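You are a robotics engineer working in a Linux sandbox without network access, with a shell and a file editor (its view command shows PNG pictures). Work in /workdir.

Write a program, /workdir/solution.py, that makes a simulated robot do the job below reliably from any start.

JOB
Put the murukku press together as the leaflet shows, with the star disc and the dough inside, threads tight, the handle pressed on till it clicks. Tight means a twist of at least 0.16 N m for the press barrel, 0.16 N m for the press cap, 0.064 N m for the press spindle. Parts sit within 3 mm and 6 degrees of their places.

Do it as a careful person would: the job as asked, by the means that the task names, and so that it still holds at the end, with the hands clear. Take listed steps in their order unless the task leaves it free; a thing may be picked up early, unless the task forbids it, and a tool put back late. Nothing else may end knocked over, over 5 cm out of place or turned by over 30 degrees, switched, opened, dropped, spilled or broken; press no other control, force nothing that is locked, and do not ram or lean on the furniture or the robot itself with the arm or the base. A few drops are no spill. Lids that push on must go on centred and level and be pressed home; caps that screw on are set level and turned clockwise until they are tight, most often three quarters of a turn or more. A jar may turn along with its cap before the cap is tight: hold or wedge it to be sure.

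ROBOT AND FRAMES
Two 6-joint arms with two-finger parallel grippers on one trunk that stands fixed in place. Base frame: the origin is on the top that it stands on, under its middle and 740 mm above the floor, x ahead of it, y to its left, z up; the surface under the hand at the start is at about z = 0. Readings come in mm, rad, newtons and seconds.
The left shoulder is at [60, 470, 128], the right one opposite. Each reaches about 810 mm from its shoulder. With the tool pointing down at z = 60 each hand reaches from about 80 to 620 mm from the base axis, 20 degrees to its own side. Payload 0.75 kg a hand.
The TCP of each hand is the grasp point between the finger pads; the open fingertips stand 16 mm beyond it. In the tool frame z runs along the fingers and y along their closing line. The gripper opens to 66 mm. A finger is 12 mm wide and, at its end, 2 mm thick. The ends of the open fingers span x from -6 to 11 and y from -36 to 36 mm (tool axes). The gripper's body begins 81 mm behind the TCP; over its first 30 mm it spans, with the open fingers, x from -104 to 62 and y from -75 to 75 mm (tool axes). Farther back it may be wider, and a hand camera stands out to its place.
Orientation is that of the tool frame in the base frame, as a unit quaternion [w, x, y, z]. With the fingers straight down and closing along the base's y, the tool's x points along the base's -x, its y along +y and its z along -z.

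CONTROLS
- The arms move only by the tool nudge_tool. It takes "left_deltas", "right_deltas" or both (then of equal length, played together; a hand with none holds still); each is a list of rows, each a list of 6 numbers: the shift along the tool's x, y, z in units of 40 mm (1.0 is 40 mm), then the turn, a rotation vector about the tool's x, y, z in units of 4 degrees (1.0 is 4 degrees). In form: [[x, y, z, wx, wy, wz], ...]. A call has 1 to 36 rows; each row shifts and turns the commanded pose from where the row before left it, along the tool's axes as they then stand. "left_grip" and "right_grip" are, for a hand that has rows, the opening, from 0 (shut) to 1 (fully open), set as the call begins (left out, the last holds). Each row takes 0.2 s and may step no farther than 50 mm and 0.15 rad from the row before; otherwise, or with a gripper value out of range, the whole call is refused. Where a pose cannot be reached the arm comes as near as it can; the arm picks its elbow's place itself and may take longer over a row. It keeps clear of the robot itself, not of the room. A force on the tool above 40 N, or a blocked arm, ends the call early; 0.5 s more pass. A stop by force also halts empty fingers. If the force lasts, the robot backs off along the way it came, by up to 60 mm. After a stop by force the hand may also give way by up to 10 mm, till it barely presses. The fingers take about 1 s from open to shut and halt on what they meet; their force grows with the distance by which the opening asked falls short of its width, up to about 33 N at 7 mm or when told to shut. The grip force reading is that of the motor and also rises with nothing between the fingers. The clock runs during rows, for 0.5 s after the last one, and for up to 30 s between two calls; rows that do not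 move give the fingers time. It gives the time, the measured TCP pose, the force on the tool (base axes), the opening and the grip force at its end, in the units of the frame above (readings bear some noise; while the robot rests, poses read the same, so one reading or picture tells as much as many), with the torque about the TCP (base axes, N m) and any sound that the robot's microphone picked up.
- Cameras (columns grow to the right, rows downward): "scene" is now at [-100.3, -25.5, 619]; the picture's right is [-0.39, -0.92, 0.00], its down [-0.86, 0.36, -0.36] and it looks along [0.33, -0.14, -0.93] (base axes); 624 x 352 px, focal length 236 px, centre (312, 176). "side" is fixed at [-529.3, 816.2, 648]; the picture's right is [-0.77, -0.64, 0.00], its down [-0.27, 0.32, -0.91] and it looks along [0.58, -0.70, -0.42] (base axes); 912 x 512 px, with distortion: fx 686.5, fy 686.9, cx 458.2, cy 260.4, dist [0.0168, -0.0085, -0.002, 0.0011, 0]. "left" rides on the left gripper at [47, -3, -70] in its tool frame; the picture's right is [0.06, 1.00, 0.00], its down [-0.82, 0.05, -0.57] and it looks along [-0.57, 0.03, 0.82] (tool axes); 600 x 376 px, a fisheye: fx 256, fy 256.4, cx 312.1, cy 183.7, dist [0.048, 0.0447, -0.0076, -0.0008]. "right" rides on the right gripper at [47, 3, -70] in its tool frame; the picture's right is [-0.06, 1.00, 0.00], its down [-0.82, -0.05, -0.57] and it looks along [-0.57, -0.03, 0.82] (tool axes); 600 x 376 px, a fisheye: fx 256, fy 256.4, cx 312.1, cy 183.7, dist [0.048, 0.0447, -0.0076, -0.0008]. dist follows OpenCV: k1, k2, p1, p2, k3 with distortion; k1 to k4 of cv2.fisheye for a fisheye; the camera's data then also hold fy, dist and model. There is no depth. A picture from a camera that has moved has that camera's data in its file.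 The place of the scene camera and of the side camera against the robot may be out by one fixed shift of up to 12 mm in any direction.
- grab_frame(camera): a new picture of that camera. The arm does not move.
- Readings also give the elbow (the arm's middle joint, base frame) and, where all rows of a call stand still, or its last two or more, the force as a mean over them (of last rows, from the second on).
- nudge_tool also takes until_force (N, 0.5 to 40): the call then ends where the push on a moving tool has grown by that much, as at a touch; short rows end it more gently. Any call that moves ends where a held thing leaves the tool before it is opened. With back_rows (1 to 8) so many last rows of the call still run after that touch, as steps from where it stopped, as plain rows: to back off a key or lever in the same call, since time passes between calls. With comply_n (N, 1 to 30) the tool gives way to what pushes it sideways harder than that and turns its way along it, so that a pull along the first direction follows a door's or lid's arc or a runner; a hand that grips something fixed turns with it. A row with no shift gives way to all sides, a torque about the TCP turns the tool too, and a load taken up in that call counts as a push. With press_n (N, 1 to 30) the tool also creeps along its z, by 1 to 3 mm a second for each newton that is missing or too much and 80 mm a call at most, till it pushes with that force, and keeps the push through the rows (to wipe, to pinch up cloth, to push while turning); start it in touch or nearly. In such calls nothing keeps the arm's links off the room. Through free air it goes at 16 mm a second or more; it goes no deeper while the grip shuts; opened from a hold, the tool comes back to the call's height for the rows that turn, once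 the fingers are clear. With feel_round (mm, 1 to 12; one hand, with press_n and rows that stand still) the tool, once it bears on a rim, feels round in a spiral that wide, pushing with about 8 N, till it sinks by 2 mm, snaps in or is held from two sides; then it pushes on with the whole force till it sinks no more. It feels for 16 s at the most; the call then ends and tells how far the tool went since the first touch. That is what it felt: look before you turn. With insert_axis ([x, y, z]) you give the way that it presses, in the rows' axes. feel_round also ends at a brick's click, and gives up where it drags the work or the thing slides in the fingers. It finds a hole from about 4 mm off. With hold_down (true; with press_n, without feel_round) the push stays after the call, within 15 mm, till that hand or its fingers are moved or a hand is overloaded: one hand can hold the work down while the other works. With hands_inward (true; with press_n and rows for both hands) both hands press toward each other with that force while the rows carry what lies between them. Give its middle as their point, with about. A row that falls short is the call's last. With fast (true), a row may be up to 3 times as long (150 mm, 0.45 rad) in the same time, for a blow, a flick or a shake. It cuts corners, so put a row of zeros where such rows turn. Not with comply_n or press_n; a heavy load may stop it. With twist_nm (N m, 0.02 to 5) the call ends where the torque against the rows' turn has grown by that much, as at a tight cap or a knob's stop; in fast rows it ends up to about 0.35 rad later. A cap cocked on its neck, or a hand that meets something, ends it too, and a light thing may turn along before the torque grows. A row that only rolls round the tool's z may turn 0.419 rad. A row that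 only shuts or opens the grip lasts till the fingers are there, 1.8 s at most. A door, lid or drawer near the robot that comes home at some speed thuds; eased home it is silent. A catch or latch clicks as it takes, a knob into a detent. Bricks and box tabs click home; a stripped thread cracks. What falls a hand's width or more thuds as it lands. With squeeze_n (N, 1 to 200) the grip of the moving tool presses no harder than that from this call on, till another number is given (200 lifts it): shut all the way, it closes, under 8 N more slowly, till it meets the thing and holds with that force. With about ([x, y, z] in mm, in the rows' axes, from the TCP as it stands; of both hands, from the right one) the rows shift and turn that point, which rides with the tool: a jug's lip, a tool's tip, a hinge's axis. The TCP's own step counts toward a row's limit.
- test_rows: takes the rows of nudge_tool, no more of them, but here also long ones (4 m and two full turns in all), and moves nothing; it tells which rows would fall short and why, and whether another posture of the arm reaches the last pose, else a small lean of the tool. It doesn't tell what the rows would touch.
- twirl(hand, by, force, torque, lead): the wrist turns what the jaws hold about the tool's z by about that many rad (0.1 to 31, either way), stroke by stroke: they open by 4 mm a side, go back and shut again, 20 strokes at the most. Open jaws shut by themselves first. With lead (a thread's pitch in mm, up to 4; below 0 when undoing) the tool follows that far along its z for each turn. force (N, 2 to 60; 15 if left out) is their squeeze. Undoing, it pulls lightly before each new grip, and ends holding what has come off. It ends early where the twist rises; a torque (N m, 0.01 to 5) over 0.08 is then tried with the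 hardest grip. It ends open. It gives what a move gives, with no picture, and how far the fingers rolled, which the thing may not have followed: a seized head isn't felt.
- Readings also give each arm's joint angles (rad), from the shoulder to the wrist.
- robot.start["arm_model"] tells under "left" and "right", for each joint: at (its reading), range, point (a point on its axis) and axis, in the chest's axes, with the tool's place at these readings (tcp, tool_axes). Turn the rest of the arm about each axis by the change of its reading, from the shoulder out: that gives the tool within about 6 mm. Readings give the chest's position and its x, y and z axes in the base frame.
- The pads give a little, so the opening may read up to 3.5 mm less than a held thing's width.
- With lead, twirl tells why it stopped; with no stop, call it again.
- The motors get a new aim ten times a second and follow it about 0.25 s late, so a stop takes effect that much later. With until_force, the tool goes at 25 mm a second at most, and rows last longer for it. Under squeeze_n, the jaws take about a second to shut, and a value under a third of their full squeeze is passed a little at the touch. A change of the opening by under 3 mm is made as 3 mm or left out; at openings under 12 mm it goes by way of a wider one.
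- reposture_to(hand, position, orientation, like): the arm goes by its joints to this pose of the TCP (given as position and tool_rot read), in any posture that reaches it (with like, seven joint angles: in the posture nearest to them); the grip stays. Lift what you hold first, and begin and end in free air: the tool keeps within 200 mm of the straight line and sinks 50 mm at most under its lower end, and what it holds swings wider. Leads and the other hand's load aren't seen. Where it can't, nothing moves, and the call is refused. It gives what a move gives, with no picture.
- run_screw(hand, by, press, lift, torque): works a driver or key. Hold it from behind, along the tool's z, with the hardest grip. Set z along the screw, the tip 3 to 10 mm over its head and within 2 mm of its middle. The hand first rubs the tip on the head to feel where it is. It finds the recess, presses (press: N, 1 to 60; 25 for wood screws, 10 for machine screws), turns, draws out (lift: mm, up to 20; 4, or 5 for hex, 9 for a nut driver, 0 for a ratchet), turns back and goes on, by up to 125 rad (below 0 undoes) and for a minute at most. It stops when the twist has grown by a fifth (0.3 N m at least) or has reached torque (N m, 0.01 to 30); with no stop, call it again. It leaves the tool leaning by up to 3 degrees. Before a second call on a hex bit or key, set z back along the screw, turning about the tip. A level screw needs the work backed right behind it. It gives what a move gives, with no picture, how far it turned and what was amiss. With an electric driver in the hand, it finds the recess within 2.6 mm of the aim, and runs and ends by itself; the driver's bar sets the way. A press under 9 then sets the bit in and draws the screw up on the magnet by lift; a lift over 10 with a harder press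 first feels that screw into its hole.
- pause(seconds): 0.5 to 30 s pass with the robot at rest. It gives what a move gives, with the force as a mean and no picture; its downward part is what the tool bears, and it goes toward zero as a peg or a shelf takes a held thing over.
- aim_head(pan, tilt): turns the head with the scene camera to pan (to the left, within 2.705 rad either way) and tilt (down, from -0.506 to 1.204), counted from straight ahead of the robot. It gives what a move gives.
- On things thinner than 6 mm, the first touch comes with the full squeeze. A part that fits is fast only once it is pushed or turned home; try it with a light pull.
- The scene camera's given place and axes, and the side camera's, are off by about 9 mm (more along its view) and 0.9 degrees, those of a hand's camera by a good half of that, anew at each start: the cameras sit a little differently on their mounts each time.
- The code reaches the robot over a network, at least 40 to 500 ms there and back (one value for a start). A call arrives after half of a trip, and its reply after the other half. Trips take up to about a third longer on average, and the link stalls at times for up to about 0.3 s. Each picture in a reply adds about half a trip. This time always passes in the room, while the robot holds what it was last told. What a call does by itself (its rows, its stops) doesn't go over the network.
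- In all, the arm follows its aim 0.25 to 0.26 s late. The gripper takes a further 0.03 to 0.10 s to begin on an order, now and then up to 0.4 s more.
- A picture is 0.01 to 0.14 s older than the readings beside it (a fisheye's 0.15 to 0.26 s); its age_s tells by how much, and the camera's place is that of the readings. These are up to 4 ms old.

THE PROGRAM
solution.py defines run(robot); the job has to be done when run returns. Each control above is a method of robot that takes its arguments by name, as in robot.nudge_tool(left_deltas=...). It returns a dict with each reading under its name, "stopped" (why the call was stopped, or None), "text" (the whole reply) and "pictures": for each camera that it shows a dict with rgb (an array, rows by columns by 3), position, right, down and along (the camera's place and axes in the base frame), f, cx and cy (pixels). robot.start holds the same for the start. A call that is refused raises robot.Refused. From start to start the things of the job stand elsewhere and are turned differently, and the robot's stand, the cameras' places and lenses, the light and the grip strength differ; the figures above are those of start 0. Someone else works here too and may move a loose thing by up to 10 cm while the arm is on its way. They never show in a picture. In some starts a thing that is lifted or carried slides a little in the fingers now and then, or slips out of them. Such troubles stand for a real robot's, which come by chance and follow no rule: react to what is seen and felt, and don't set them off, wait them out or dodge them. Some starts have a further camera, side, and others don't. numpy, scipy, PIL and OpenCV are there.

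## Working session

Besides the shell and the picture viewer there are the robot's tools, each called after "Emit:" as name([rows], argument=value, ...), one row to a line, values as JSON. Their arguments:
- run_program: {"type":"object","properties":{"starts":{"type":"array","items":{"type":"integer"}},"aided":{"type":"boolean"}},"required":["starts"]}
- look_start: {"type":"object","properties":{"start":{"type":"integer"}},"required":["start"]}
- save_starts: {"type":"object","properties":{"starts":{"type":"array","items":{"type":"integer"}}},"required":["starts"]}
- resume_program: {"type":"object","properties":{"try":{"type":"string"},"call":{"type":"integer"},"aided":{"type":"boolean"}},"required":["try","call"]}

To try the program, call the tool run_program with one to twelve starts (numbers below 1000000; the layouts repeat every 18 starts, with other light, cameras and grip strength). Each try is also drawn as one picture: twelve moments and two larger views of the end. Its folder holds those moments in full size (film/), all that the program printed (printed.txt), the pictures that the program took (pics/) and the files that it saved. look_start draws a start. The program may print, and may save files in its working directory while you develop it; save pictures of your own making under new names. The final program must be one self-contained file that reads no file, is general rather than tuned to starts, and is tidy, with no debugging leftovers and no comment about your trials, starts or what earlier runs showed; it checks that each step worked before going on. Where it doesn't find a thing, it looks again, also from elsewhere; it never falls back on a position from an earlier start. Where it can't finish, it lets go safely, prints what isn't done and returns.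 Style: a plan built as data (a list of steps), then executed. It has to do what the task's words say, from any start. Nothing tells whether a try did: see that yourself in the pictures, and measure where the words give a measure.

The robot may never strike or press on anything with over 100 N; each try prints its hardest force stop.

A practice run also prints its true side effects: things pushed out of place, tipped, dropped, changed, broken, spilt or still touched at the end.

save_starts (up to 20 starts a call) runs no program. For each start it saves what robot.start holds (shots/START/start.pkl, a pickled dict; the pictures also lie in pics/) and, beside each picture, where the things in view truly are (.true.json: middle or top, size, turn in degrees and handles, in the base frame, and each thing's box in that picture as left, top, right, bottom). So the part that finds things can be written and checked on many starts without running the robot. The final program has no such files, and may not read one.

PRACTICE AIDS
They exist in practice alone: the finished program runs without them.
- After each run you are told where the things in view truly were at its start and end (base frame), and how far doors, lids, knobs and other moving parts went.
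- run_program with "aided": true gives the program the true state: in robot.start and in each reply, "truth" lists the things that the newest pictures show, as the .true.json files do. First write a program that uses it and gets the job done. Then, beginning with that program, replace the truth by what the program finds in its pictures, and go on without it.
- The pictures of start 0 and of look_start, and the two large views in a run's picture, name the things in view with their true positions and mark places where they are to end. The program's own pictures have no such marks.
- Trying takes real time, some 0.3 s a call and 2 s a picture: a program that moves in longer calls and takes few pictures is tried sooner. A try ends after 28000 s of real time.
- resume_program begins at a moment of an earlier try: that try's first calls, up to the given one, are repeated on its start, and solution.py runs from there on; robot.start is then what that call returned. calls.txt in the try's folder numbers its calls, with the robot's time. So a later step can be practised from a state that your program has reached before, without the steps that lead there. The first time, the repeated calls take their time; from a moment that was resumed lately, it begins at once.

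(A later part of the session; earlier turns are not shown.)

```bash
cd /workdir && cat src/50_world.py
```

```text
class Links:
    """The chain of one arm, with estimated errors of its joint readings and of its base."""

    JOINTS = [0, 1, 3, 4, 5, 6]
    CRANK = 0.196   # the line from shoulder to elbow leans so far when the shoulder reads 0

    def __init__(self, belief, model, chest):
        self.belief = belief
        self.block = belief.add(np.r_[np.array([1.5, 0.9, 0.9, 3, 2.2, 2.4]) * DEG, 6, 6, 6])
        self.zero, self.limits, points, axes = (np.array(model[key])[self.JOINTS]
                                                for key in ("at", "range", "point", "axis"))
        self.points, self.axes = points + chest, unit(axes)
        self.tool = Pose(model["tcp"] + chest, Rotation.from_matrix(np.transpose(model["tool_axes"])).as_matrix())
        self.clockwise = np.sign(self.axes[5] @ self.tool.R[:, 2])
        self.read = self.zero

    @property
    def offsets(self):
        return self.belief.x[self.block][:6]

    @property
    def shift(self):
        return self.belief.x[self.block][6:]

    def forward(self, angles):
        """The tool's pose, and a point on each joint's axis, and the axes, without any errors."""
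        link, points, axes = Pose(), [], []
        for point, axis, angle in zip(self.points, self.axes, angles - self.zero):
            points.append(link @ point)
            axes.append(link.R @ axis)
            turn = rot(axis * angle)
            link = link @ Pose(point - turn @ point, turn)
        return link @ self.tool, np.array(points), np.array(axes)

    def rates(self, angles):
        tool, points, axes = self.forward(angles)
        return tool, np.vstack([np.cross(axes, tool.p - points).T, axes.T])

    def guess(self, pose):
        """Rough joint angles for a pose, with the elbow up; None if it is out of reach."""
        shoulder, elbow, wrist = self.points[[1, 2, 4]]
        dx, dy, dz = way = pose @ self.tool.local(wrist) - shoulder
        a, b, c = norm(np.array([elbow - shoulder, wrist - elbow, way]))
        if not abs(a - b) < c < a + b:
            return None
        slope = np.arctan2(np.hypot(dx, dy), dz)
        upper = slope - np.arccos((a * a + c * c - b * b) / (2 * a * c)) - self.CRANK
        fore = slope + np.arccos((b * b + c * c - a * a) / (2 * b * c))
        angles = np.array([np.arctan2(dy, dx) * self.axes[0, 2], upper, fore - upper, 0, 0, 0])
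        R = self.forward(angles)[0].R.T @ pose.R
        angles[3:] = (self.clockwise * np.arctan2(R[1, 2], R[0, 2]), np.arccos(np.clip(R[2, 2], -1, 1)),
                      self.clockwise * np.arctan2(R[2, 1], -R[2, 0]))
        return angles

    def inverse(self, pose, angles):
        """Joint angles for a pose, near to the given ones; None if it is out of reach."""
        weights = np.repeat([1, 200], 3)
        for _ in range(40):
            tool, J = self.rates(angles)
            J, miss = J * weights[:, None], tool.step_to(pose) * weights
            if norm(miss) < 0.003:
                return angles
            step = np.linalg.solve(J.T @ J + np.eye(6), J.T @ miss)
            angles = angles + step / max(1, abs(step).max() / 0.5)
        return None

    @property
    def pose(self):
        return self.forward(self.read + self.offsets)[0].shifted(self.shift)

    def jacobian(self):
        _, points, axes = self.forward(self.read + self.offsets)
        J = self.belief.jacobian()
        J[:, self.block] = np.c_[np.vstack([np.cross(points + self.shift, axes).T, axes.T]), np.eye(6, 3)]
        return J

    def body(self, angles):
        """Base, upper arm and forearm as solids in the base frame."""
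        points = self.forward(angles)[1] + self.shift
        solids = [Tube(0, 105, 0, 25, Pose(points[0] * (1, 1, 0))), Tube(0, 70, 0, 150, Pose(points[0] * (1, 1, 0)))]
        for a, b, radius in ((points[1], points[2], 40), (points[2], points[4], 40),
                             (0.4 * points[2] + 0.6 * points[4], points[4], 54)):
            turn = Rotation.align_vectors([b - a], [EZ])[0].as_matrix()
            solids.append(Tube(0, radius, -20, norm(b - a) + 20, Pose(a, turn)))
        return Shape(0, solids)


class Hand(Frame):
    """The tool's true frame. Its own correction is the play that differs from pose to pose."""

    PLAY = spread(0.9, tilt=0.25)

    def __init__(self, belief, side, start):
        self.side = side
        self.links = Links(belief, start["arm_model"][side], np.array(start["chest position"]))
        super().__init__(belief, Pose(), self.PLAY, self.links)
        self.held, self.held_width = None, 0.0
        self.take_readings(start)
        mount = self.links.forward(self.links.read)[0].inv() @ Picture(side, start["pictures"][side]).given
        self.camera = Frame(belief, mount, spread(5, tilt=0.6), self)
        self.fingers = Thing(belief, "fingers", None)
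        self.fingers.put(Pose(), spread(0.15), self)
        self.camera_checked = False

    @property
    def lost_hold(self):
        return self.held is not None and self.width < self.held_width - 5

    def hold(self, thing):
        thing.attach(self)
        tilt = 3 if thing.fallen else 0.7
        thing.loosen(spread(1, 0.5, tilt, 2 * bool(thing.shape.period)), about=thing.own.inv().p)
        self.held, self.held_width, thing.as_found, thing.fallen = thing, self.width, False, False
        if thing.name == "dough":
            thing.base = thing.base @ upright((0, 0, 0), wrap(thing.own.inv().yaw, np.pi))
            thing.shape = Squashed(thing.shape, self.width / 37.8)

    def release(self):
        thing, self.held = self.held, None
        thing.shape = SHAPES[thing.name]
        return thing

    def take_readings(self, reply):
        links = self.links
        w, x, y, z = reply[self.side + "_tool_rot"]
        read = Pose(reply[self.side + "_position"], Rotation.from_quat([x, y, z, w]).as_matrix())
        angles = np.array(reply[self.side + "_joint angles"])[links.JOINTS]
        # The position is given more finely than the joint angles.
        tool, J = links.rates(angles)
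        weights = np.repeat([1 / 0.08, 1 / 0.0008], 3)
        J, miss = J * weights[:, None], tool.step_to(read) * weights
        angles = angles + np.linalg.solve(J.T @ J + np.eye(6) / 0.0004 ** 2, J.T @ miss)
        keep = np.exp(-max(norm(angles - links.read) - 0.003, 0) / 0.6)
        self.fade(keep, self.PLAY * np.sqrt(1 - keep ** 2))
        links.read, self.width = angles, reply[self.side + "_width"]


class World:
    """Where everything is, as far as the pictures tell."""

    MATCH, DISCOVERY, SURE, FITTING = 0.8, 1.15, 1.35, 0.35
    SUPPORTS = "saucer", "disc holder", "spindle holder"
    STANDS_ON = {"disc": ("disc holder", 26, 100), "handle": ("spindle holder", 12, 50), "dough": (None, 5, 480)}

    def __init__(self, start):
        self.belief = Belief()
        self.hands = {side: Hand(self.belief, side, start) for side in SIDE}
        self.scene = Frame(self.belief, Picture("scene", start["pictures"]["scene"]).given, spread(12, tilt=0.9))
        self.things = {name: Thing(self.belief, name, shape) for name, shape in SHAPES.items()}
        self.table_colours = {}
        self.heard = ""

    def __getitem__(self, name):
        return self.things[name]

    def known(self):
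        return [thing for thing in self.things.values() if thing.base]

    def camera(self, picture):
        return self.scene if picture.camera == "scene" else self.hands[picture.camera].camera

    def blockers(self, picture, but=()):
        blockers = [(thing.shape, thing.pose) for thing in self.known() if thing not in but] + [(MAST, Pose())]
        for hand in self.hands.values():
            blockers.append((hand.links.body(hand.links.read + hand.links.offsets), Pose()))
            if hand.side != picture.camera:
                blockers.append((hand_shape(round(hand.width)), hand.pose))
        return blockers

    def group(self, thing):
        """A thing and all that has been put into it."""
        return [thing] + [other for other in self.known() if other.parent is thing]

    def standing(self, but=()):
        but = [*but, *(hand.held for hand in self.hands.values())]
        return [(MAST, Pose())] + [(thing.shape, thing.pose) for thing in self.known() if thing not in but]

    def ground(self, points):
        """Height of the table, or of the saucer or holder, under each of some points."""
        heights = np.zeros(len(points))
        for support in (self[name] for name in self.SUPPORTS if self[name].base):
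            feet = support.pose.local(points) * (1, 1, 0)
            for solid in support.shape.solids:
                if solid is not PEG:
                    under = solid.cuts(feet, feet + 50 * EZ, 0)
                    heights[under] = np.maximum(heights[under], solid.top)
        return heights

    def obstacles(self, hand, but=()):
        """What a hand has to keep clear of."""
        other = self.hands["left" if hand.side == "right" else "right"]
        load = [(other.held.shape, other.held.pose)] if other.held and other.held not in but else []
        return self.standing(but) + load + [
            (hand_shape(round(other.width)), other.pose),
            (other.links.body(other.links.read + other.links.offsets), Pose()),
            (ARM_BASE, Pose(hand.links.points[0] * (1, 1, 0)))]

    def develop(self, camera, data):
        """Make a Picture; a hand's own fingers first tell how its camera sits, then are left out."""
        picture = Picture(camera, data, self.table_colours.get(camera))
        self.table_colours[camera] = picture.table_colour
        hand = self.hands.get(camera)
        if hand:
            if not hand.camera_checked and hand.width > 64 and not hand.held:
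                hand.fingers.shape = open_fingers(hand.width)
                hand.camera_checked = bool(self.fit(picture, [hand.fingers], []))
            for outline in finger_outlines(hand.width + 2 * bool(hand.held)):
                picture.blank(hand.camera.own.local(outline))
        return picture

    def update(self, picture, sought=()):
        """Take in a picture, and follow up what has slid or been moved. Gives the things that it confirms."""
        hand = self.hands.get(picture.camera)
        if hand and hand.held:
            held = hand.held
            sigma = spread(2.5, 5, 3, 5 * bool(held.shape.period))
            self.allow_for(held, picture, lambda: held.loosen(sigma, about=held.own.inv().p))
        things = [thing for thing in self.known() if thing.shape.outlines and not thing.enclosed]
        loose = [thing for thing in things if thing.parent is self.belief]
        for thing in loose:
            if hand is None or any(member in sought for member in self.group(thing)):
                self.follow(thing, picture)
        things = [thing for thing in things if not (thing.fallen and thing.missed)]
        seen = self.fit(picture, things, self.blockers(picture))
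        for thing in loose:
            group = self.group(thing)
            thing.missed = not any(member in seen for member in group) and any(member.missed for member in group)
        return seen

    def matches(self, thing, picture):
        """How well a picture shows a thing and its contents, as far as it should show them."""
        camera, blockers = self.camera(picture), self.blockers(picture)
        sights = [Sight(member, picture, camera, blockers) for member in self.group(thing) if not member.enclosed]
        pairs = [(sight, sight.thing.relative(camera)) for sight in sights if sight.telling]
        return [sight.search(J @ self.belief.P @ J.T)[1] for sight, J in pairs]

    def allow_for(self, thing, picture, loosen):
        """Loosen a thing if it shows clearly better a little off its place. Gives the better match."""
        near, tight = self.matches(thing, picture), self.belief.P.copy()
        if not near:
            return None
        loosen()
        far = self.matches(thing, picture)
        if np.mean(far) < np.mean(near) + 0.1:
            self.belief.P = tight
        return max(np.mean(near), np.mean(far))

    def follow(self, thing, picture):
        """Seek a thing round its place if it does not show well there."""
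        if thing.fallen and thing.missed:
            self.seek_again(thing, picture, 250)
            return
        match = self.allow_for(thing, picture, lambda: thing.unsettle(6, 8))
        if thing.missed if match is None else match < self.SURE:
            self.seek_again(thing, picture, least=(match or 0) + 0.2)

    def fit(self, picture, things, blockers):
        """Correct the belief by the outlines of some things. Gives those that fit."""
        belief, camera = self.belief, self.camera(picture)
        prior = belief.x.copy(), belief.P.copy()
        sights = [Sight(thing, picture, camera, blockers) for thing in things]
        found = []
        for first in sorted(sights, key=lambda sight: -sight.coverage * len(sight.X)):
            thing = first.thing
            sight = Sight(thing, picture, camera, blockers) if first.telling else first
            if sight.telling:
                J = thing.relative(camera)
                step, match = sight.search(J @ belief.P @ J.T)
                if match > self.MATCH:
                    belief.update([sight.rough_evidence(step)])
                    found.append(thing)
                elif sight.coverage > 0.6:
                    thing.missed = True
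        while True:
            sights = [Sight(thing, picture, camera, blockers) for thing in found]
            sights = [sight for sight in sights if len(sight.X) >= 10]
            for reach in (4, 3, 2, 2, 2):
                belief.update([sight.edge_evidence(reach) for sight in sights], prior)
            found = [sight.thing for sight in sights if sight.fitting > self.FITTING]
            if len(found) == len(sights):
                break
        for thing in found:
            thing.missed = False
        return found

    def likely_poses(self, thing, shape, picture, spots):
        """The few poses, resting on some of the spots, whose colours match the picture best."""
        eye, leaflet = self.camera(picture).pose, self["leaflet"]
        patches = shape.patches if thing.as_found else shape.own
        spots = spots[picture.over_table(picture.project(eye.local(spots)))]
        if leaflet.base:
            # What shows against the leaflet may be one of its drawings.
            behind = 2 * (spots + shape.rest @ shape.middle) - eye.p
            spots = spots[~leaflet.shape.cuts(leaflet.pose.local(behind), leaflet.pose.local(eye.p)[None])]
        if isinstance(shape, Toppled):
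            near = picture.project(eye.local(spots[:, None] + circle(18, (shape.rest @ shape.middle)[2], 12)))
            spots = spots[picture.sample(picture.material(patches[0][0]), near).max(1) > 0.5]
            yaws = np.arange(0, 360, 7.5) * DEG
        elif shape.period:
            yaws = np.arange(-90, 90, 7.5) * DEG
        else:
            yaws = [thing.pose.yaw if thing.base else 0.0]
        candidates = []
        for yaw in yaws:
            left, merit, turn = spots, np.zeros(len(spots)), upright((0, 0, 0), yaw) @ shape.rest
            for material, points in patches:
                pixels = picture.project(eye.local(left)[:, None] + (turn @ points[::1 + len(points) // 13]) @ eye.R)
                merit = merit + np.log(0.1 + picture.sample(picture.material(material), pixels).mean(1))
                keep = np.argsort(-merit)[:max(300, (merit > merit.max(initial=-9) - 0.9).sum())]
                left, merit = left[keep], merit[keep]
            candidates += [(m, turn.shifted(p)) for m, p in zip(merit[:150], left)]
        poses = []
        for _, pose in sorted(candidates, key=lambda candidate: -candidate[0]):
            if len(poses) < 6 and all(norm(pose.p - other.p) > 20 for other in poses):
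                poses.append(pose)
        return poses

    def discover(self, thing, picture, centre, reach, height=None, least=0):
        """Seek a thing round a centre, at a given height or on whatever is there. Tells if it was found."""
        camera, group, standing = self.camera(picture), self.group(thing), SHAPES[thing.name]
        blockers = self.blockers(picture, but=group)
        pitch = 6 if norm(standing.patches[0][1]).max() > 80 else 3
        spots = lattice(*[np.arange(c - reach, c + reach, pitch) for c in centre[:2]], [height or 0])
        spots = spots[norm(spots[:, :2] - centre[:2]) < reach]
        if height is None and thing.name not in self.SUPPORTS:
            spots[:, 2] = self.ground(spots)
        for other, at in () if height else blockers:
            spots = spots[other.distance(at.local(spots + 3 * EZ)) > -1]
        shapes = [standing] + (toppled(thing.name) if thing.fallen else [])
        if thing.name == "spindle":
            # It stands nowhere but in its socket, and is too thin to be found from afar.
            shapes = shapes[1:] if picture.camera in SIDE else []
        candidates = [(shape, pose) for shape in shapes for pose in self.likely_poses(thing, shape, picture, spots)]
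        if thing.name == "spindle":
            candidates.append((standing, self["spindle holder"].pose @ SOCKET))
        if thing.fallen and thing.name != "barrel":
            least = max(least, self.SURE)
        best = max(least, self.DISCOVERY if standing.outlines else 0.5), None, None, None
        for shape, pose in candidates:
            match, pose, play = self.try_out(thing, shape, pose, picture, blockers)
            if thing.fallen and match > best[0] - 0.25:
                match, pose, play = self.try_out(thing, shape, pose, picture, blockers)
            match -= 0.04 * (shape is not standing)
            if match > best[0]:
                best = match, shape, pose, play
        _, shape, pose, play = best
        if shape is None:
            return False
        if thing.base and shape.period == np.pi:
            pose = pose @ upright((0, 0, 0), np.pi * round((thing.pose.yaw - pose.yaw) / np.pi))
        if thing.name == "barrel" and shape is not standing:
            pose = max(pose, pose @ Pose(standing.height * EZ, rot(np.pi * EX)), key=lambda end: sum(
                picture.groove(camera.pose.inv() @ end, 25.3, z) for z in BARREL_GROOVES))
        thing.shape = shape
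        thing.put(pose, np.zeros(6))
        thing.doubt(shape.swing(pose) * spread(40, *play, 10 * bool(shape.period)))
        thing.observe(camera, camera.pose.inv() @ pose, shape.swing(pose) * spread(3, 50, 30, 2))
        return True

    def try_out(self, thing, shape, pose, picture, blockers):
        """Match a thing near a pose. Gives the match, the best pose, and the doubt of its height and tilt."""
        play = (3, 0.2) if thing.base and pose.p[2] > shape.rest.p[2] + 1 else (0.3, 0.2)
        if shape is SHAPES["spindle"]:
            play = (0.5, 2.5)
        elif thing.fallen:
            pose, leaning = self.settled(thing, shape, pose)
            play = (2.5, 5) if leaning else play
        contents = [(member.shape, pose @ member.own) for member in self.group(thing)[1:]]
        sight = Sight(thing, picture, self.camera(picture), blockers + contents, shape, pose)
        if sight.coverage < 0.3 or not sight.patches:
            return 0, pose, play
        root = shape.swing(pose) * spread(5, max(play[0], 1), play[1], 6 * bool(shape.period))
        step, match = sight.search(root @ root.T)
        found = pose @ Pose().moved(step)
        if play[1] < 1:
            found = Pose((*found.p[:2], pose.p[2]), rot((found.step_to(pose)[3:]) * (1, 1, 0)) @ found.R)
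        return match - 0.4 * (1 - sight.coverage) * thing.fallen, found, play

    def settled(self, thing, shape, pose):
        """How a thing would come to rest from a pose, and whether it then leans on or touches another."""
        middle, points = pose @ shape.middle, pose @ shape.surface
        ground = self.ground(points)
        if np.ptp(ground[points[:, 2] < points[:, 2].min() + 12]) > 0:
            levers = np.c_[(points - middle)[:, :2], np.ones(len(points))]
            x, y, rise = linprog(EZ, -levers, points[:, 2] - ground, bounds=[(-0.4, 0.4)] * 2 + [(None, None)]).x
            return Pose(middle + rise * EZ, rot((y, -x, 0))) @ pose.shifted(-middle), True
        others = self.standing(self.group(thing))
        return pose, min(other.gap(at.local(points + 4 * EZ)) for other, at in others) < 3.5

    def seek_again(self, thing, picture, reach=130, least=0):
        """Seek a thing round the place where it was last. Tells if its outlines fit a new place."""
        belief, found = self.belief, False
        state = thing.shape, thing.base, belief.x.copy(), belief.P.copy()
        if self.discover(thing, picture, thing.middle, reach, least=least):
            moved = thing.shape, thing.base, belief.x.copy(), belief.P.copy()
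            shown = [member for member in self.group(thing) if not member.enclosed]
            if found := bool(self.fit(picture, shown, self.blockers(picture))):
                state = moved
                for member in shown:
                    member.missed = False
        thing.shape, thing.base, belief.x, belief.P = state
        return found

    def take_stock(self, picture):
        """Seek all things that have not been found yet."""
        for name in ("leaflet", "disc holder", "spindle holder", "ring", "cap", "piston", "barrel", "dough",
                     "saucer", "disc", "handle"):
            support, height, reach = self.STANDS_ON.get(name, (None, 0, 480))
            if self[name].base is None and (support is None or self[support].base):
                self.discover(self[name], picture, self[support].pose.p if support else (180, 0), reach, height)
        holder, handle, spindle = self["spindle holder"], self["handle"], self["spindle"]
        if spindle.base is None and handle.base:
            # The spindle is too thin to be found from afar; its socket lies opposite the handle.
            if holder.pose.local(handle.pose.p)[0] < 0:
                holder.base = holder.base @ upright((0, 0, 0), np.pi)
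            spindle.put(SOCKET, spread(1.5, 0.5, 0.7, 0), holder)
```

Emit:
run_program(starts=[36,37,38,39,40,41,42,43,44], aided=true)

```text
start 36: the program ran to its end; ended at 1161 s after 502 calls; force stops 0; side effects: none; picture: runs/039_start36/film.png
truly, at the start (base frame, mm): press foot ring middle [119.0, -76.0, 12.0], turned -119.0 degrees; star disc middle [66.0, 207.0, 28.0], turned -91.0 degrees; roll of dough middle [239.0, 274.0, 40.0], turned -86.0 degrees; press piston middle [68.0, -217.0, 16.0], turned -105.0 degrees; press barrel middle [179.0, 141.0, 53.0], turned -104.0 degrees; press cap middle [5.0, -296.0, 13.0], turned -81.0 degrees; press spindle middle [261.0, -247.0, 63.0], turned -103.0 degrees; press handle middle [235.0, -359.0, 28.0], turned -103.0 degrees; murukku press leaflet middle [423.0, 53.0, 133.0], turned -90.0 degrees; steel saucer middle [239.0, 274.0, 6.0], turned -86.0 degrees; spindle holder middle [244.0, -320.0, 19.0], turned -103.0 degrees; ribbon disc middle [65.0, 124.0, 28.0], turned -91.0 degrees; disc holder middle [66.0, 207.0, 13.0], turned -91.0 degrees; fine-hole disc middle [68.0, 290.0, 28.0], turned -91.0 degrees
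truly, at the end (base frame, mm): press foot ring middle [115.0, -20.0, 12.0], turned -152.0 degrees; star disc middle [115.0, -21.0, 6.0], turned -111.0 degrees; roll of dough middle [116.0, -21.0, 42.0], turned -165.0 degrees; press piston middle [115.0, -20.0, 93.0], turned -134.0 degrees; press barrel middle [115.0, -20.0, 60.0], turned -152.0 degrees; press cap middle [115.0, -20.0, 115.0], turned 45.0 degrees; press spindle middle [115.0, -20.0, 160.0], turned 81.0 degrees; press handle middle [115.0, -20.0, 214.0], turned -152.0 degrees; fine-hole disc middle [68.0, 290.0, 28.0], turned -91.0 degrees; steel saucer middle [239.0, 274.0, 6.0], turned -86.0 degrees; disc holder middle [66.0, 207.0, 13.0], turned -91.0 degrees; spindle holder middle [243.0, -321.0, 19.0], turned -103.0 degrees; ribbon disc middle [65.0, 124.0, 28.0], turned -91.0 degrees; murukku press leaflet middle [423.0, 53.0, 133.0], turned -90.0 degrees
@502 The press is assembled.

start 37: the program ran to its end; ended at 1046 s after 482 calls; force stops 0; side effects: none; picture: runs/039_start37/film.png
truly, at the start (base frame, mm): press foot ring middle [113.0, -11.0, 12.0], turned -106.0 degrees; star disc middle [30.0, 237.0, 28.0], turned -95.0 degrees; roll of dough middle [325.0, 175.0, 40.0], turned -81.0 degrees; press piston middle [40.0, -187.0, 16.0], turned -79.0 degrees; press barrel middle [223.0, 17.0, 53.0], turned -96.0 degrees; press cap middle [67.0, -269.0, 13.0], turned -88.0 degrees; press spindle middle [159.0, -195.0, 63.0], turned -78.0 degrees; press handle middle [183.0, -308.0, 28.0], turned -78.0 degrees; murukku press leaflet middle [416.0, -160.0, 133.0], turned -96.0 degrees; spindle holder middle [175.0, -268.0, 19.0], turned -78.0 degrees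; steel saucer middle [325.0, 175.0, 6.0], turned -81.0 degrees; ribbon disc middle [23.0, 154.0, 28.0], turned -95.0 degrees; disc holder middle [30.0, 237.0, 13.0], turned -95.0 degrees; fine-hole disc middle [37.0, 319.0, 28.0], turned -95.0 degrees
truly, at the end (base frame, mm): press foot ring middle [108.0, -15.0, 12.0], turned -141.0 degrees; star disc middle [108.0, -16.0, 6.0], turned 6.0 degrees; roll of dough middle [109.0, -15.0, 42.0], turned -141.0 degrees; press piston middle [108.0, -16.0, 93.0], turned -113.0 degrees; press barrel middle [108.0, -15.0, 60.0], turned -127.0 degrees; press cap middle [108.0, -15.0, 115.0], turned 59.0 degrees; press spindle middle [108.0, -15.0, 160.0], turned 79.0 degrees; press handle middle [108.0, -15.0, 214.0], turned -140.0 degrees; fine-hole disc middle [37.0, 319.0, 28.0], turned -95.0 degrees; spindle holder middle [174.0, -269.0, 19.0], turned -78.0 degrees; disc holder middle [30.0, 237.0, 13.0], turned -95.0 degrees; ribbon disc middle [23.0, 154.0, 28.0], turned -95.0 degrees; steel saucer middle [325.0, 175.0, 6.0], turned -81.0 degrees; murukku press leaflet middle [416.0, -160.0, 133.0], turned -96.0 degrees
@54 set the barrel into the ring: the barrel slipped out of the left hand
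@482 The press is assembled.

start 38: the program ran to its end; ended at 1226 s after 528 calls; force stops 0; side effects: none; picture: runs/039_start38/film.png
truly, at the start (base frame, mm): press foot ring middle [133.0, -65.0, 12.0], turned -95.0 degrees; star disc middle [-16.0, 236.0, 28.0], turned -84.0 degrees; roll of dough middle [285.0, 164.0, 40.0], turned -80.0 degrees; press piston middle [-72.0, -80.0, 16.0], turned -114.0 degrees; press barrel middle [84.0, 66.0, 53.0], turned -84.0 degrees; press cap middle [63.0, -304.0, 13.0], turned -97.0 degrees; press spindle middle [206.0, -186.0, 63.0], turned -98.0 degrees; press handle middle [189.0, -300.0, 28.0], turned -98.0 degrees; murukku press leaflet middle [406.0, -158.0, 133.0], turned -82.0 degrees; steel saucer middle [285.0, 164.0, 6.0], turned -80.0 degrees; spindle holder middle [195.0, -260.0, 19.0], turned -98.0 degrees; ribbon disc middle [-7.0, 154.0, 28.0], turned -84.0 degrees; disc holder middle [-16.0, 236.0, 13.0], turned -84.0 degrees
truly, at the end (base frame, mm): press foot ring middle [110.0, -27.0, 12.0], turned -127.0 degrees; star disc middle [111.0, -27.0, 6.0], turned -117.0 degrees; roll of dough middle [110.0, -27.0, 42.0], turned -127.0 degrees; press piston middle [111.0, -27.0, 93.0], turned 105.0 degrees; press barrel middle [110.0, -27.0, 60.0], turned -102.0 degrees; press cap middle [110.0, -27.0, 115.0], turned 35.0 degrees; press spindle middle [110.0, -27.0, 160.0], turned 55.0 degrees; press handle middle [110.0, -27.0, 214.0], turned -127.0 degrees; spindle holder middle [194.0, -262.0, 19.0], turned -98.0 degrees; fine-hole disc middle [-24.0, 319.0, 28.0], turned -84.0 degrees; disc holder middle [-16.0, 236.0, 13.0], turned -84.0 degrees; steel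 saucer middle [285.0, 164.0, 6.0], turned -80.0 degrees; ribbon disc middle [-7.0, 154.0, 28.0], turned -84.0 degrees; murukku press leaflet middle [406.0, -158.0, 133.0], turned -82.0 degrees
@192 put the dough into the barrel: the dough slipped out of the left hand
@528 The press is assembled.

start 39: the program ran to its end; ended at 1138 s after 542 calls; force stops 0; side effects: none; picture: runs/039_start39/film.png
truly, at the start (base frame, mm): press foot ring middle [128.0, -50.0, 12.0], turned -119.0 degrees; star disc middle [-23.0, 195.0, 28.0], turned -93.0 degrees; roll of dough middle [250.0, 226.0, 40.0], turned -81.0 degrees; press piston middle [14.0, -170.0, 16.0], turned -53.0 degrees; press barrel middle [246.0, 67.0, 53.0], turned -115.0 degrees; press cap middle [65.0, -296.0, 13.0], turned -79.0 degrees; press spindle middle [203.0, -189.0, 63.0], turned -65.0 degrees; press handle middle [251.0, -293.0, 28.0], turned -65.0 degrees; murukku press leaflet middle [461.0, -68.0, 133.0], turned -97.0 degrees; steel saucer middle [250.0, 226.0, 6.0], turned -81.0 degrees; spindle holder middle [234.0, -257.0, 19.0], turned -65.0 degrees; ribbon disc middle [-28.0, 112.0, 28.0], turned -93.0 degrees; disc holder middle [-23.0, 195.0, 13.0], turned -93.0 degrees; fine-hole disc middle [-18.0, 278.0, 28.0], turned -93.0 degrees
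truly, at the end (base frame, mm): press foot ring middle [121.0, -29.0, 12.0], turned -146.0 degrees; star disc middle [121.0, -30.0, 6.0], turned -74.0 degrees; roll of dough middle [121.0, -29.0, 42.0], turned -151.0 degrees; press piston middle [121.0, -29.0, 93.0], turned -80.0 degrees; press barrel middle [121.0, -29.0, 60.0], turned -157.0 degrees; press cap middle [121.0, -29.0, 115.0], turned 64.0 degrees; press spindle middle [121.0, -29.0, 160.0], turned 103.0 degrees; press handle middle [121.0, -29.0, 214.0], turned 34.0 degrees; spindle holder middle [234.0, -258.0, 19.0], turned -65.0 degrees; steel saucer middle [250.0, 226.0, 6.0], turned -81.0 degrees; fine-hole disc middle [-18.0, 278.0, 28.0], turned -93.0 degrees; disc holder middle [-23.0, 195.0, 13.0], turned -93.0 degrees; ribbon disc middle [-28.0, 112.0, 28.0], turned -93.0 degrees; murukku press leaflet middle [461.0, -68.0, 133.0], turned -97.0 degrees
@441 set the handle onto the spindle: the handle slipped out of the right hand
@542 The press is assembled.

start 40: the program ran to its end; ended at 1008 s after 477 calls; force stops 0; side effects: none; picture: runs/039_start40/film.png
truly, at the start (base frame, mm): press foot ring middle [185.0, -57.0, 12.0], turned -95.0 degrees; star disc middle [34.0, 225.0, 28.0], turned -70.0 degrees; roll of dough middle [221.0, 305.0, 40.0], turned -75.0 degrees; press piston middle [54.0, -99.0, 16.0], turned -81.0 degrees; press barrel middle [202.0, 116.0, 53.0], turned -99.0 degrees; press cap middle [-37.0, -284.0, 13.0], turned -77.0 degrees; press spindle middle [248.0, -217.0, 63.0], turned -119.0 degrees; press handle middle [192.0, -317.0, 28.0], turned -119.0 degrees; murukku press leaflet middle [447.0, 79.0, 133.0], turned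 -81.0 degrees; steel saucer middle [221.0, 305.0, 6.0], turned -75.0 degrees; spindle holder middle [211.0, -282.0, 19.0], turned -119.0 degrees; ribbon disc middle [63.0, 148.0, 28.0], turned -70.0 degrees; disc holder middle [34.0, 225.0, 13.0], turned -70.0 degrees; fine-hole disc middle [5.0, 303.0, 28.0], turned -70.0 degrees
truly, at the end (base frame, mm): press foot ring middle [157.0, -19.0, 12.0], turned -146.0 degrees; star disc middle [157.0, -19.0, 6.0], turned -89.0 degrees; roll of dough middle [157.0, -19.0, 42.0], turned -122.0 degrees; press piston middle [156.0, -19.0, 93.0], turned -125.0 degrees; press barrel middle [157.0, -19.0, 60.0], turned -145.0 degrees; press cap middle [157.0, -19.0, 115.0], turned 14.0 degrees; press spindle middle [157.0, -19.0, 160.0], turned -15.0 degrees; press handle middle [157.0, -19.0, 214.0], turned -146.0 degrees; spindle holder middle [210.0, -283.0, 19.0], turned -119.0 degrees; steel saucer middle [221.0, 305.0, 6.0], turned -75.0 degrees; ribbon disc middle [63.0, 148.0, 28.0], turned -70.0 degrees; fine-hole disc middle [5.0, 303.0, 28.0], turned -70.0 degrees; disc holder middle [34.0, 225.0, 13.0], turned -70.0 degrees; murukku press leaflet middle [447.0, 79.0, 133.0], turned -81.0 degrees
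@477 The press is assembled.

start 41: the program ran to its end; ended at 1019 s after 474 calls; force stops 0; side effects: none; picture: runs/039_start41/film.png
truly, at the start (base frame, mm): press foot ring middle [183.0, -13.0, 12.0], turned -96.0 degrees; star disc middle [-18.0, 197.0, 28.0], turned -83.0 degrees; roll of dough middle [170.0, 299.0, 40.0], turned -117.0 degrees; press piston middle [76.0, -54.0, 16.0], turned -98.0 degrees; press barrel middle [221.0, 130.0, 53.0], turned -79.0 degrees; press cap middle [8.0, -241.0, 13.0], turned -62.0 degrees; press spindle middle [214.0, -138.0, 63.0], turned -89.0 degrees; press handle middle [216.0, -253.0, 28.0], turned -89.0 degrees; murukku press leaflet middle [432.0, -117.0, 133.0], turned -105.0 degrees; spindle holder middle [215.0, -213.0, 19.0], turned -89.0 degrees; steel saucer middle [170.0, 299.0, 6.0], turned -117.0 degrees; ribbon disc middle [-8.0, 114.0, 28.0], turned -83.0 degrees
truly, at the end (base frame, mm): press foot ring middle [164.0, -2.0, 12.0], turned -132.0 degrees; star disc middle [165.0, -2.0, 6.0], turned -91.0 degrees; roll of dough middle [163.0, -3.0, 42.0], turned -156.0 degrees; press piston middle [164.0, -1.0, 93.0], turned 131.0 degrees; press barrel middle [164.0, -2.0, 60.0], turned -151.0 degrees; press cap middle [164.0, -2.0, 115.0], turned 52.0 degrees; press spindle middle [164.0, -2.0, 160.0], turned 64.0 degrees; press handle middle [164.0, -2.0, 214.0], turned 47.0 degrees; steel saucer middle [170.0, 299.0, 6.0], turned -117.0 degrees; spindle holder middle [215.0, -213.0, 19.0], turned -89.0 degrees; fine-hole disc middle [-27.0, 279.0, 28.0], turned -83.0 degrees; disc holder middle [-18.0, 197.0, 13.0], turned -83.0 degrees; ribbon disc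 middle [-8.0, 114.0, 28.0], turned -83.0 degrees; murukku press leaflet middle [432.0, -117.0, 133.0], turned -105.0 degrees
@74 set the barrel into the ring: the barrel did not go in
@474 The press is assembled.

start 42: the program ran to its end; ended at 1132 s after 434 calls; force stops 0; side effects: none; picture: runs/039_start42/film.png
truly, at the start (base frame, mm): press foot ring middle [104.0, 12.0, 12.0], turned -81.0 degrees; star disc middle [20.0, 223.0, 28.0], turned -85.0 degrees; roll of dough middle [177.0, 268.0, 40.0], turned -89.0 degrees; press piston middle [67.0, -160.0, 16.0], turned -66.0 degrees; press barrel middle [131.0, 130.0, 53.0], turned -103.0 degrees; press cap middle [-29.0, -282.0, 13.0], turned -60.0 degrees; press spindle middle [203.0, -135.0, 63.0], turned -88.0 degrees; press handle middle [207.0, -250.0, 28.0], turned -88.0 degrees; murukku press leaflet middle [366.0, 98.0, 133.0], turned -91.0 degrees; steel saucer middle [177.0, 268.0, 6.0], turned -89.0 degrees; spindle holder middle [205.0, -210.0, 19.0], turned -88.0 degrees; fine-hole disc middle [14.0, 306.0, 28.0], turned -85.0 degrees
truly, at the end (base frame, mm): press foot ring middle [103.0, 6.0, 12.0], turned -103.0 degrees; star disc middle [103.0, 6.0, 6.0], turned 41.0 degrees; roll of dough middle [103.0, 6.0, 42.0], turned -134.0 degrees; press piston middle [103.0, 6.0, 93.0], turned -79.0 degrees; press barrel middle [103.0, 6.0, 60.0], turned -135.0 degrees; press cap middle [103.0, 6.0, 115.0], turned 54.0 degrees; press spindle middle [103.0, 6.0, 160.0], turned 59.0 degrees; press handle middle [103.0, 6.0, 214.0], turned -103.0 degrees; steel saucer middle [177.0, 268.0, 6.0], turned -89.0 degrees; spindle holder middle [204.0,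 -214.0, 19.0], turned -88.0 degrees; fine-hole disc middle [14.0, 306.0, 28.0], turned -85.0 degrees; disc holder middle [20.0, 223.0, 13.0], turned -85.0 degrees; ribbon disc middle [27.0, 141.0, 28.0], turned -85.0 degrees; murukku press leaflet middle [366.0, 98.0, 133.0], turned -91.0 degrees
@434 The press is assembled.

start 43: the program ran to its end; ended at 791 s after 371 calls; force stops 0; side effects: none; picture: runs/039_start43/film.png
truly, at the start (base frame, mm): press foot ring middle [111.0, -32.0, 12.0], turned -115.0 degrees; star disc middle [-31.0, 216.0, 28.0], turned -100.0 degrees; roll of dough middle [272.0, 318.0, 40.0], turned -103.0 degrees; press piston middle [-9.0, -157.0, 16.0], turned -120.0 degrees; press barrel middle [81.0, 126.0, 53.0], turned -85.0 degrees; press cap middle [-4.0, -250.0, 13.0], turned -113.0 degrees; press spindle middle [123.0, -159.0, 63.0], turned -98.0 degrees; press handle middle [108.0, -273.0, 28.0], turned -98.0 degrees; murukku press leaflet middle [304.0, -102.0, 133.0], turned -90.0 degrees; steel saucer middle [272.0, 318.0, 6.0], turned -103.0 degrees; spindle holder middle [113.0, -233.0, 19.0], turned -98.0 degrees; ribbon disc middle [-46.0, 134.0, 28.0], turned -100.0 degrees; fine-hole disc middle [-17.0, 297.0, 28.0], turned -100.0 degrees
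truly, at the end (base frame, mm): press foot ring middle [100.0, -35.0, 12.0], turned -127.0 degrees; star disc middle [100.0, -36.0, 6.0], turned -54.0 degrees; roll of dough middle [100.0, -36.0, 42.0], turned -176.0 degrees; press piston middle [99.0, -36.0, 93.0], turned -137.0 degrees; press barrel middle [100.0, -35.0, 60.0], turned -91.0 degrees; press cap middle [100.0, -35.0, 115.0], turned 24.0 degrees; press spindle middle [100.0, -35.0, 172.0], turned 45.0 degrees; press handle middle [107.0, -274.0, 28.0], turned -97.0 degrees; spindle holder middle [112.0, -234.0, 19.0], turned -97.0 degrees; steel saucer middle [272.0, 318.0, 6.0], turned -103.0 degrees; murukku press leaflet middle [304.0, -102.0, 133.0], turned -90.0 degrees; fine-hole disc middle [-17.0, 297.0, 28.0], turned -100.0 degrees; disc holder middle [-31.0, 216.0, 13.0], turned -100.0 degrees; ribbon disc middle [-46.0, 134.0, 28.0], turned -100.0 degrees
@312 set the spindle into the cap: the spindle slipped out of the right hand
@355 tighten the spindle: no room to hold the ring's wing
@360 tighten the spindle: no room to hold the ring's wing
@361 tighten the spindle: no room to hold the ring's wing
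@362 tighten the spindle: no room to hold the ring's wing
@363 tighten the spindle: no room to hold the ring's wing
@364 tighten the spindle: no room to hold the ring's wing
@365 tighten the spindle: no room to hold the ring's wing
@366 tighten the spindle: no room to hold the ring's wing
@367 tighten the spindle: no room to hold the ring's wing
@368 tighten the spindle: no room to hold the ring's wing
@371 Not done: tighten the spindle; set the handle onto the spindle; press the handle on till it clicks;

start 44: the program ran to its end; ended at 1027 s after 483 calls; force stops 0; side effects: none; picture: runs/039_start44/film.png
truly, at the start (base frame, mm): press foot ring middle [114.0, -23.0, 12.0], turned -101.0 degrees; star disc middle [22.0, 217.0, 28.0], turned -116.0 degrees; roll of dough middle [224.0, 286.0, 40.0], turned -75.0 degrees; press piston middle [-17.0, -161.0, 16.0], turned -96.0 degrees; press barrel middle [229.0, 112.0, 53.0], turned -91.0 degrees; press cap middle [-8.0, -288.0, 13.0], turned -62.0 degrees; press spindle middle [259.0, -150.0, 63.0], turned -95.0 degrees; press handle middle [248.0, -265.0, 28.0], turned -95.0 degrees; murukku press leaflet middle [465.0, -5.0, 133.0], turned -102.0 degrees; spindle holder middle [252.0, -225.0, 19.0], turned -95.0 degrees; steel saucer middle [224.0, 286.0, 6.0], turned -75.0 degrees; fine-hole disc middle [59.0, 292.0, 28.0], turned -116.0 degrees; disc holder middle [22.0, 217.0, 13.0], turned -116.0 degrees; ribbon disc middle [-15.0, 143.0, 28.0], turned -116.0 degrees
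truly, at the end (base frame, mm): press foot ring middle [111.0, -29.0, 12.0], turned -115.0 degrees; star disc middle [111.0, -29.0, 6.0], turned -75.0 degrees; roll of dough middle [112.0, -27.0, 42.0], turned -113.0 degrees; press piston middle [111.0, -29.0, 93.0], turned -115.0 degrees; press barrel middle [111.0, -29.0, 60.0], turned -146.0 degrees; press cap middle [111.0, -29.0, 115.0], turned 70.0 degrees; press spindle middle [111.0, -29.0, 160.0], turned 87.0 degrees; press handle middle [111.0, -29.0, 214.0], turned -115.0 degrees; fine-hole disc middle [59.0, 292.0, 28.0], turned -116.0 degrees; steel saucer middle [224.0, 286.0, 6.0], turned -75.0 degrees; spindle holder middle [252.0, -225.0, 19.0], turned -95.0 degrees; disc holder middle [22.0, 217.0, 13.0], turned -116.0 degrees; ribbon disc middle [-15.0, 143.0, 28.0], turned -116.0 degrees; murukku press leaflet middle [465.0, -5.0, 133.0], turned -102.0 degrees
@80 set the barrel into the ring: the barrel did not go in
@483 The press is assembled.
```

```bash
cd /workdir && grep -h '>>>' runs/039_start43/calls.log | cut -c1-200 | tail -42; grep -h 'DOUGH' runs/039*/calls.log
```

```text
>>> @207 bring piston est[  0.3   0.4 115.2] t0.2 y-73 turned=0.00 | pist@207 [108, -34] yaw-135 z116 t0 ring@207 [108, -35] yaw-122 z0 t0
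>>> @216 inspect piston est[-0.8 -0.5 80.7] t2.4 y-73 turned=0.00 | pist@216 [107, -35] yaw-132 z77 t0 ring@216 [108, -35] yaw-122 z0 t0
>>> @216 STEP set the cap onto the barrel t=455.7 cpu=38
>>> @233 pick_up cap est[-242.   -24.4   57.5] t1.0 y-57 turned=0.00 | cap@233 [-3, -252] yaw-113 z57 t1 ring@233 [108, -35] yaw-122 z0 t0
>>> @233 fetch cap est[-242.   -24.4   57.5] t1.0 y-57 turned=0.00 | cap@233 [-3, -252] yaw-113 z57 t1 ring@233 [108, -35] yaw-122 z0 t0
>>> @242 bring cap est[  1.3  -0.1 115.1] t0.2 y77 turned=0.00 | cap@242 [108, -35] yaw23 z115 t0 ring@242 [108, -35] yaw-122 z0 t0
>>> @246 STEP tighten the cap t=507.9 cpu=44
>>> @246 set_on cap est[  2.3  -0.3 105.8] t0.1 y77 turned=0.00 | cap@246 [108, -36] yaw23 z106 t0 ring@246 [108, -36] yaw-123 z0 t0
>>> @257 stroke cap est[  0.3   3.7 104.5] t3.4 y119 turned=5.56 | cap@257 [105, -36] yaw65 z105 t1 ring@257 [102, -36] yaw-133 z0 t1
>>> @272 grip_in_press cap est[  0.   -0.  104.2] t0.1 y119 turned=5.56 | cap@272 [102, -36] yaw65 z105 t0 ring@272 [102, -36] yaw-133 z0 t0
>>> @275 stroke cap est[ -0.8  -0.1 102.1] t0.7 y147 turned=11.34 | cap@275 [102, -37] yaw93 z103 t0 ring@275 [102, -37] yaw-133 z0 t0
>>> @291 grip_in_press cap est[  0.1  -0.  102.4] t0.2 y147 turned=11.34 | cap@291 [100, -36] yaw98 z103 t0 ring@291 [100, -36] yaw-127 z0 t0
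>>> @295 stroke cap est[  0.3   0.5 102.3] t0.1 y72 turned=12.65 | cap@295 [100, -36] yaw23 z102 t0 ring@295 [100, -36] yaw-128 z0 t0
>>> @299 STEP set the spindle into the cap t=653.3 cpu=46
>>> @312 set the spindle into the cap: the spindle slipped out of the right hand
>>> @329 examine spindle est[-80.8 -92.4  10.4] t3.7 y-150 turned=0.00 | spin@329 [123, -161] yaw-98 z11 t3 ring@329 [100, -36] yaw-127 z0 t0
>>> @342 pick_up spindle est[-85.1 -92.1  67.3] t1.5 y-150 turned=0.00 | spin@342 [122, -162] yaw-98 z69 t2 ring@342 [100, -36] yaw-127 z0 t0
>>> @342 fetch spindle est[-85.1 -92.1  67.3] t1.5 y-150 turned=0.00 | spin@342 [122, -162] yaw-98 z69 t2 ring@342 [100, -36] yaw-127 z0 t0
>>> @351 bring spindle est[ -1.   -0.4 131.8] t0.2 y-8 turned=0.00 | spin@351 [100, -36] yaw44 z134 t1 ring@351 [100, -36] yaw-127 z0 t0
>>> @355 STEP tighten the spindle t=765.6 cpu=58
>>> @355 set_on spindle est[ -1.6  -0.4 119.3] t0.4 y-8 turned=0.00 | spin@355 [100, -35] yaw45 z121 t0 ring@355 [100, -35] yaw-127 z0 t0
>>> @355 tighten the spindle: no room to hold the ring's wing
>>> @360 set_on spindle est[  0.  -0. 121.] t0.2 y-8 turned=0.00 | spin@360 [100, -35] yaw45 z121 t0 ring@360 [100, -35] yaw-127 z0 t0
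>>> @360 tighten the spindle: no room to hold the ring's wing
>>> @361 set_on spindle est[  0.   0. 121.] t0.1 y-8 turned=0.00 | spin@361 [100, -35] yaw45 z121 t0 ring@361 [100, -35] yaw-127 z0 t0
>>> @361 tighten the spindle: no room to hold the ring's wing
>>> @362 set_on spindle est[  0.  -0. 121.] t0.1 y-8 turned=0.00 | spin@362 [100, -35] yaw45 z121 t0 ring@362 [100, -35] yaw-127 z0 t0
>>> @362 tighten the spindle: no room to hold the ring's wing
>>> @363 set_on spindle est[  0.   0. 121.] t0.1 y-8 turned=0.00 | spin@363 [100, -35] yaw45 z121 t0 ring@363 [100, -35] yaw-127 z0 t0
>>> @363 tighten the spindle: no room to hold the ring's wing
>>> @364 set_on spindle est[  0.   0. 121.] t0.1 y-8 turned=0.00 | spin@364 [100, -35] yaw45 z121 t0 ring@364 [100, -35] yaw-127 z0 t0
>>> @364 tighten the spindle: no room to hold the ring's wing
>>> @365 set_on spindle est[  0.  -0. 121.] t0.1 y-8 turned=0.00 | spin@365 [100, -35] yaw45 z121 t0 ring@365 [100, -35] yaw-127 z0 t0
>>> @365 tighten the spindle: no room to hold the ring's wing
>>> @366 set_on spindle est[ -0.   0. 121.] t0.1 y-8 turned=0.00 | spin@366 [100, -35] yaw45 z121 t0 ring@366 [100, -35] yaw-127 z0 t0
>>> @366 tighten the spindle: no room to hold the ring's wing
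>>> @367 set_on spindle est[  0.  -0. 121.] t0.1 y-8 turned=0.00 | spin@367 [100, -35] yaw45 z121 t0 ring@367 [100, -35] yaw-127 z0 t0
>>> @367 tighten the spindle: no room to hold the ring's wing
>>> @368 set_on spindle est[ -0.  -0. 121.] t0.1 y-8 turned=0.00 | spin@368 [100, -35] yaw45 z121 t0 ring@368 [100, -35] yaw-127 z0 t0
>>> @368 tighten the spindle: no room to hold the ring's wing
>>> @371 Not done: tighten the spindle; set the handle onto the spindle; press the handle on till it clicks; take the hands away
>>> @371 END t=791.1 cpu=63
>>> @234 DOUGH [ 2.  -0.8] 2.1 true [ 2. -1.]
>>> @248 DOUGH [ 1.5 -0.5] 1.6 true [ 1. -1.]
>>> @202 DOUGH [ 1.  -0.5] 1.1 true [1. 0.]
>>> @238 DOUGH [-2.2  1.5] 2.7 true [-3.  3.]
>>> @252 DOUGH [-2.   0.2] 2.0 true [-1.  1.]
>>> @267 DOUGH [-0.8  0. ] 0.8 true [0. 0.]
>>> @214 DOUGH [-1.   0.2] 1.0 true [-1.  0.]
>>> @222 DOUGH [ 0.  -0.8] 0.8 true [ 0. -1.]
>>> @194 DOUGH [-0.5 -1.8] 1.8 true [ 0. -2.]
>>> @181 DOUGH [ 0.  -0.2] 0.2 true [0. 0.]
>>> @182 DOUGH [ 0.2 -0.5] 0.6 true [ 0. -1.]
>>> @207 DOUGH [-3.   0.5] 3.0 true [-2.  0.]
>>> @221 DOUGH [0.8 1.2] 1.5 true [1. 1.]
```

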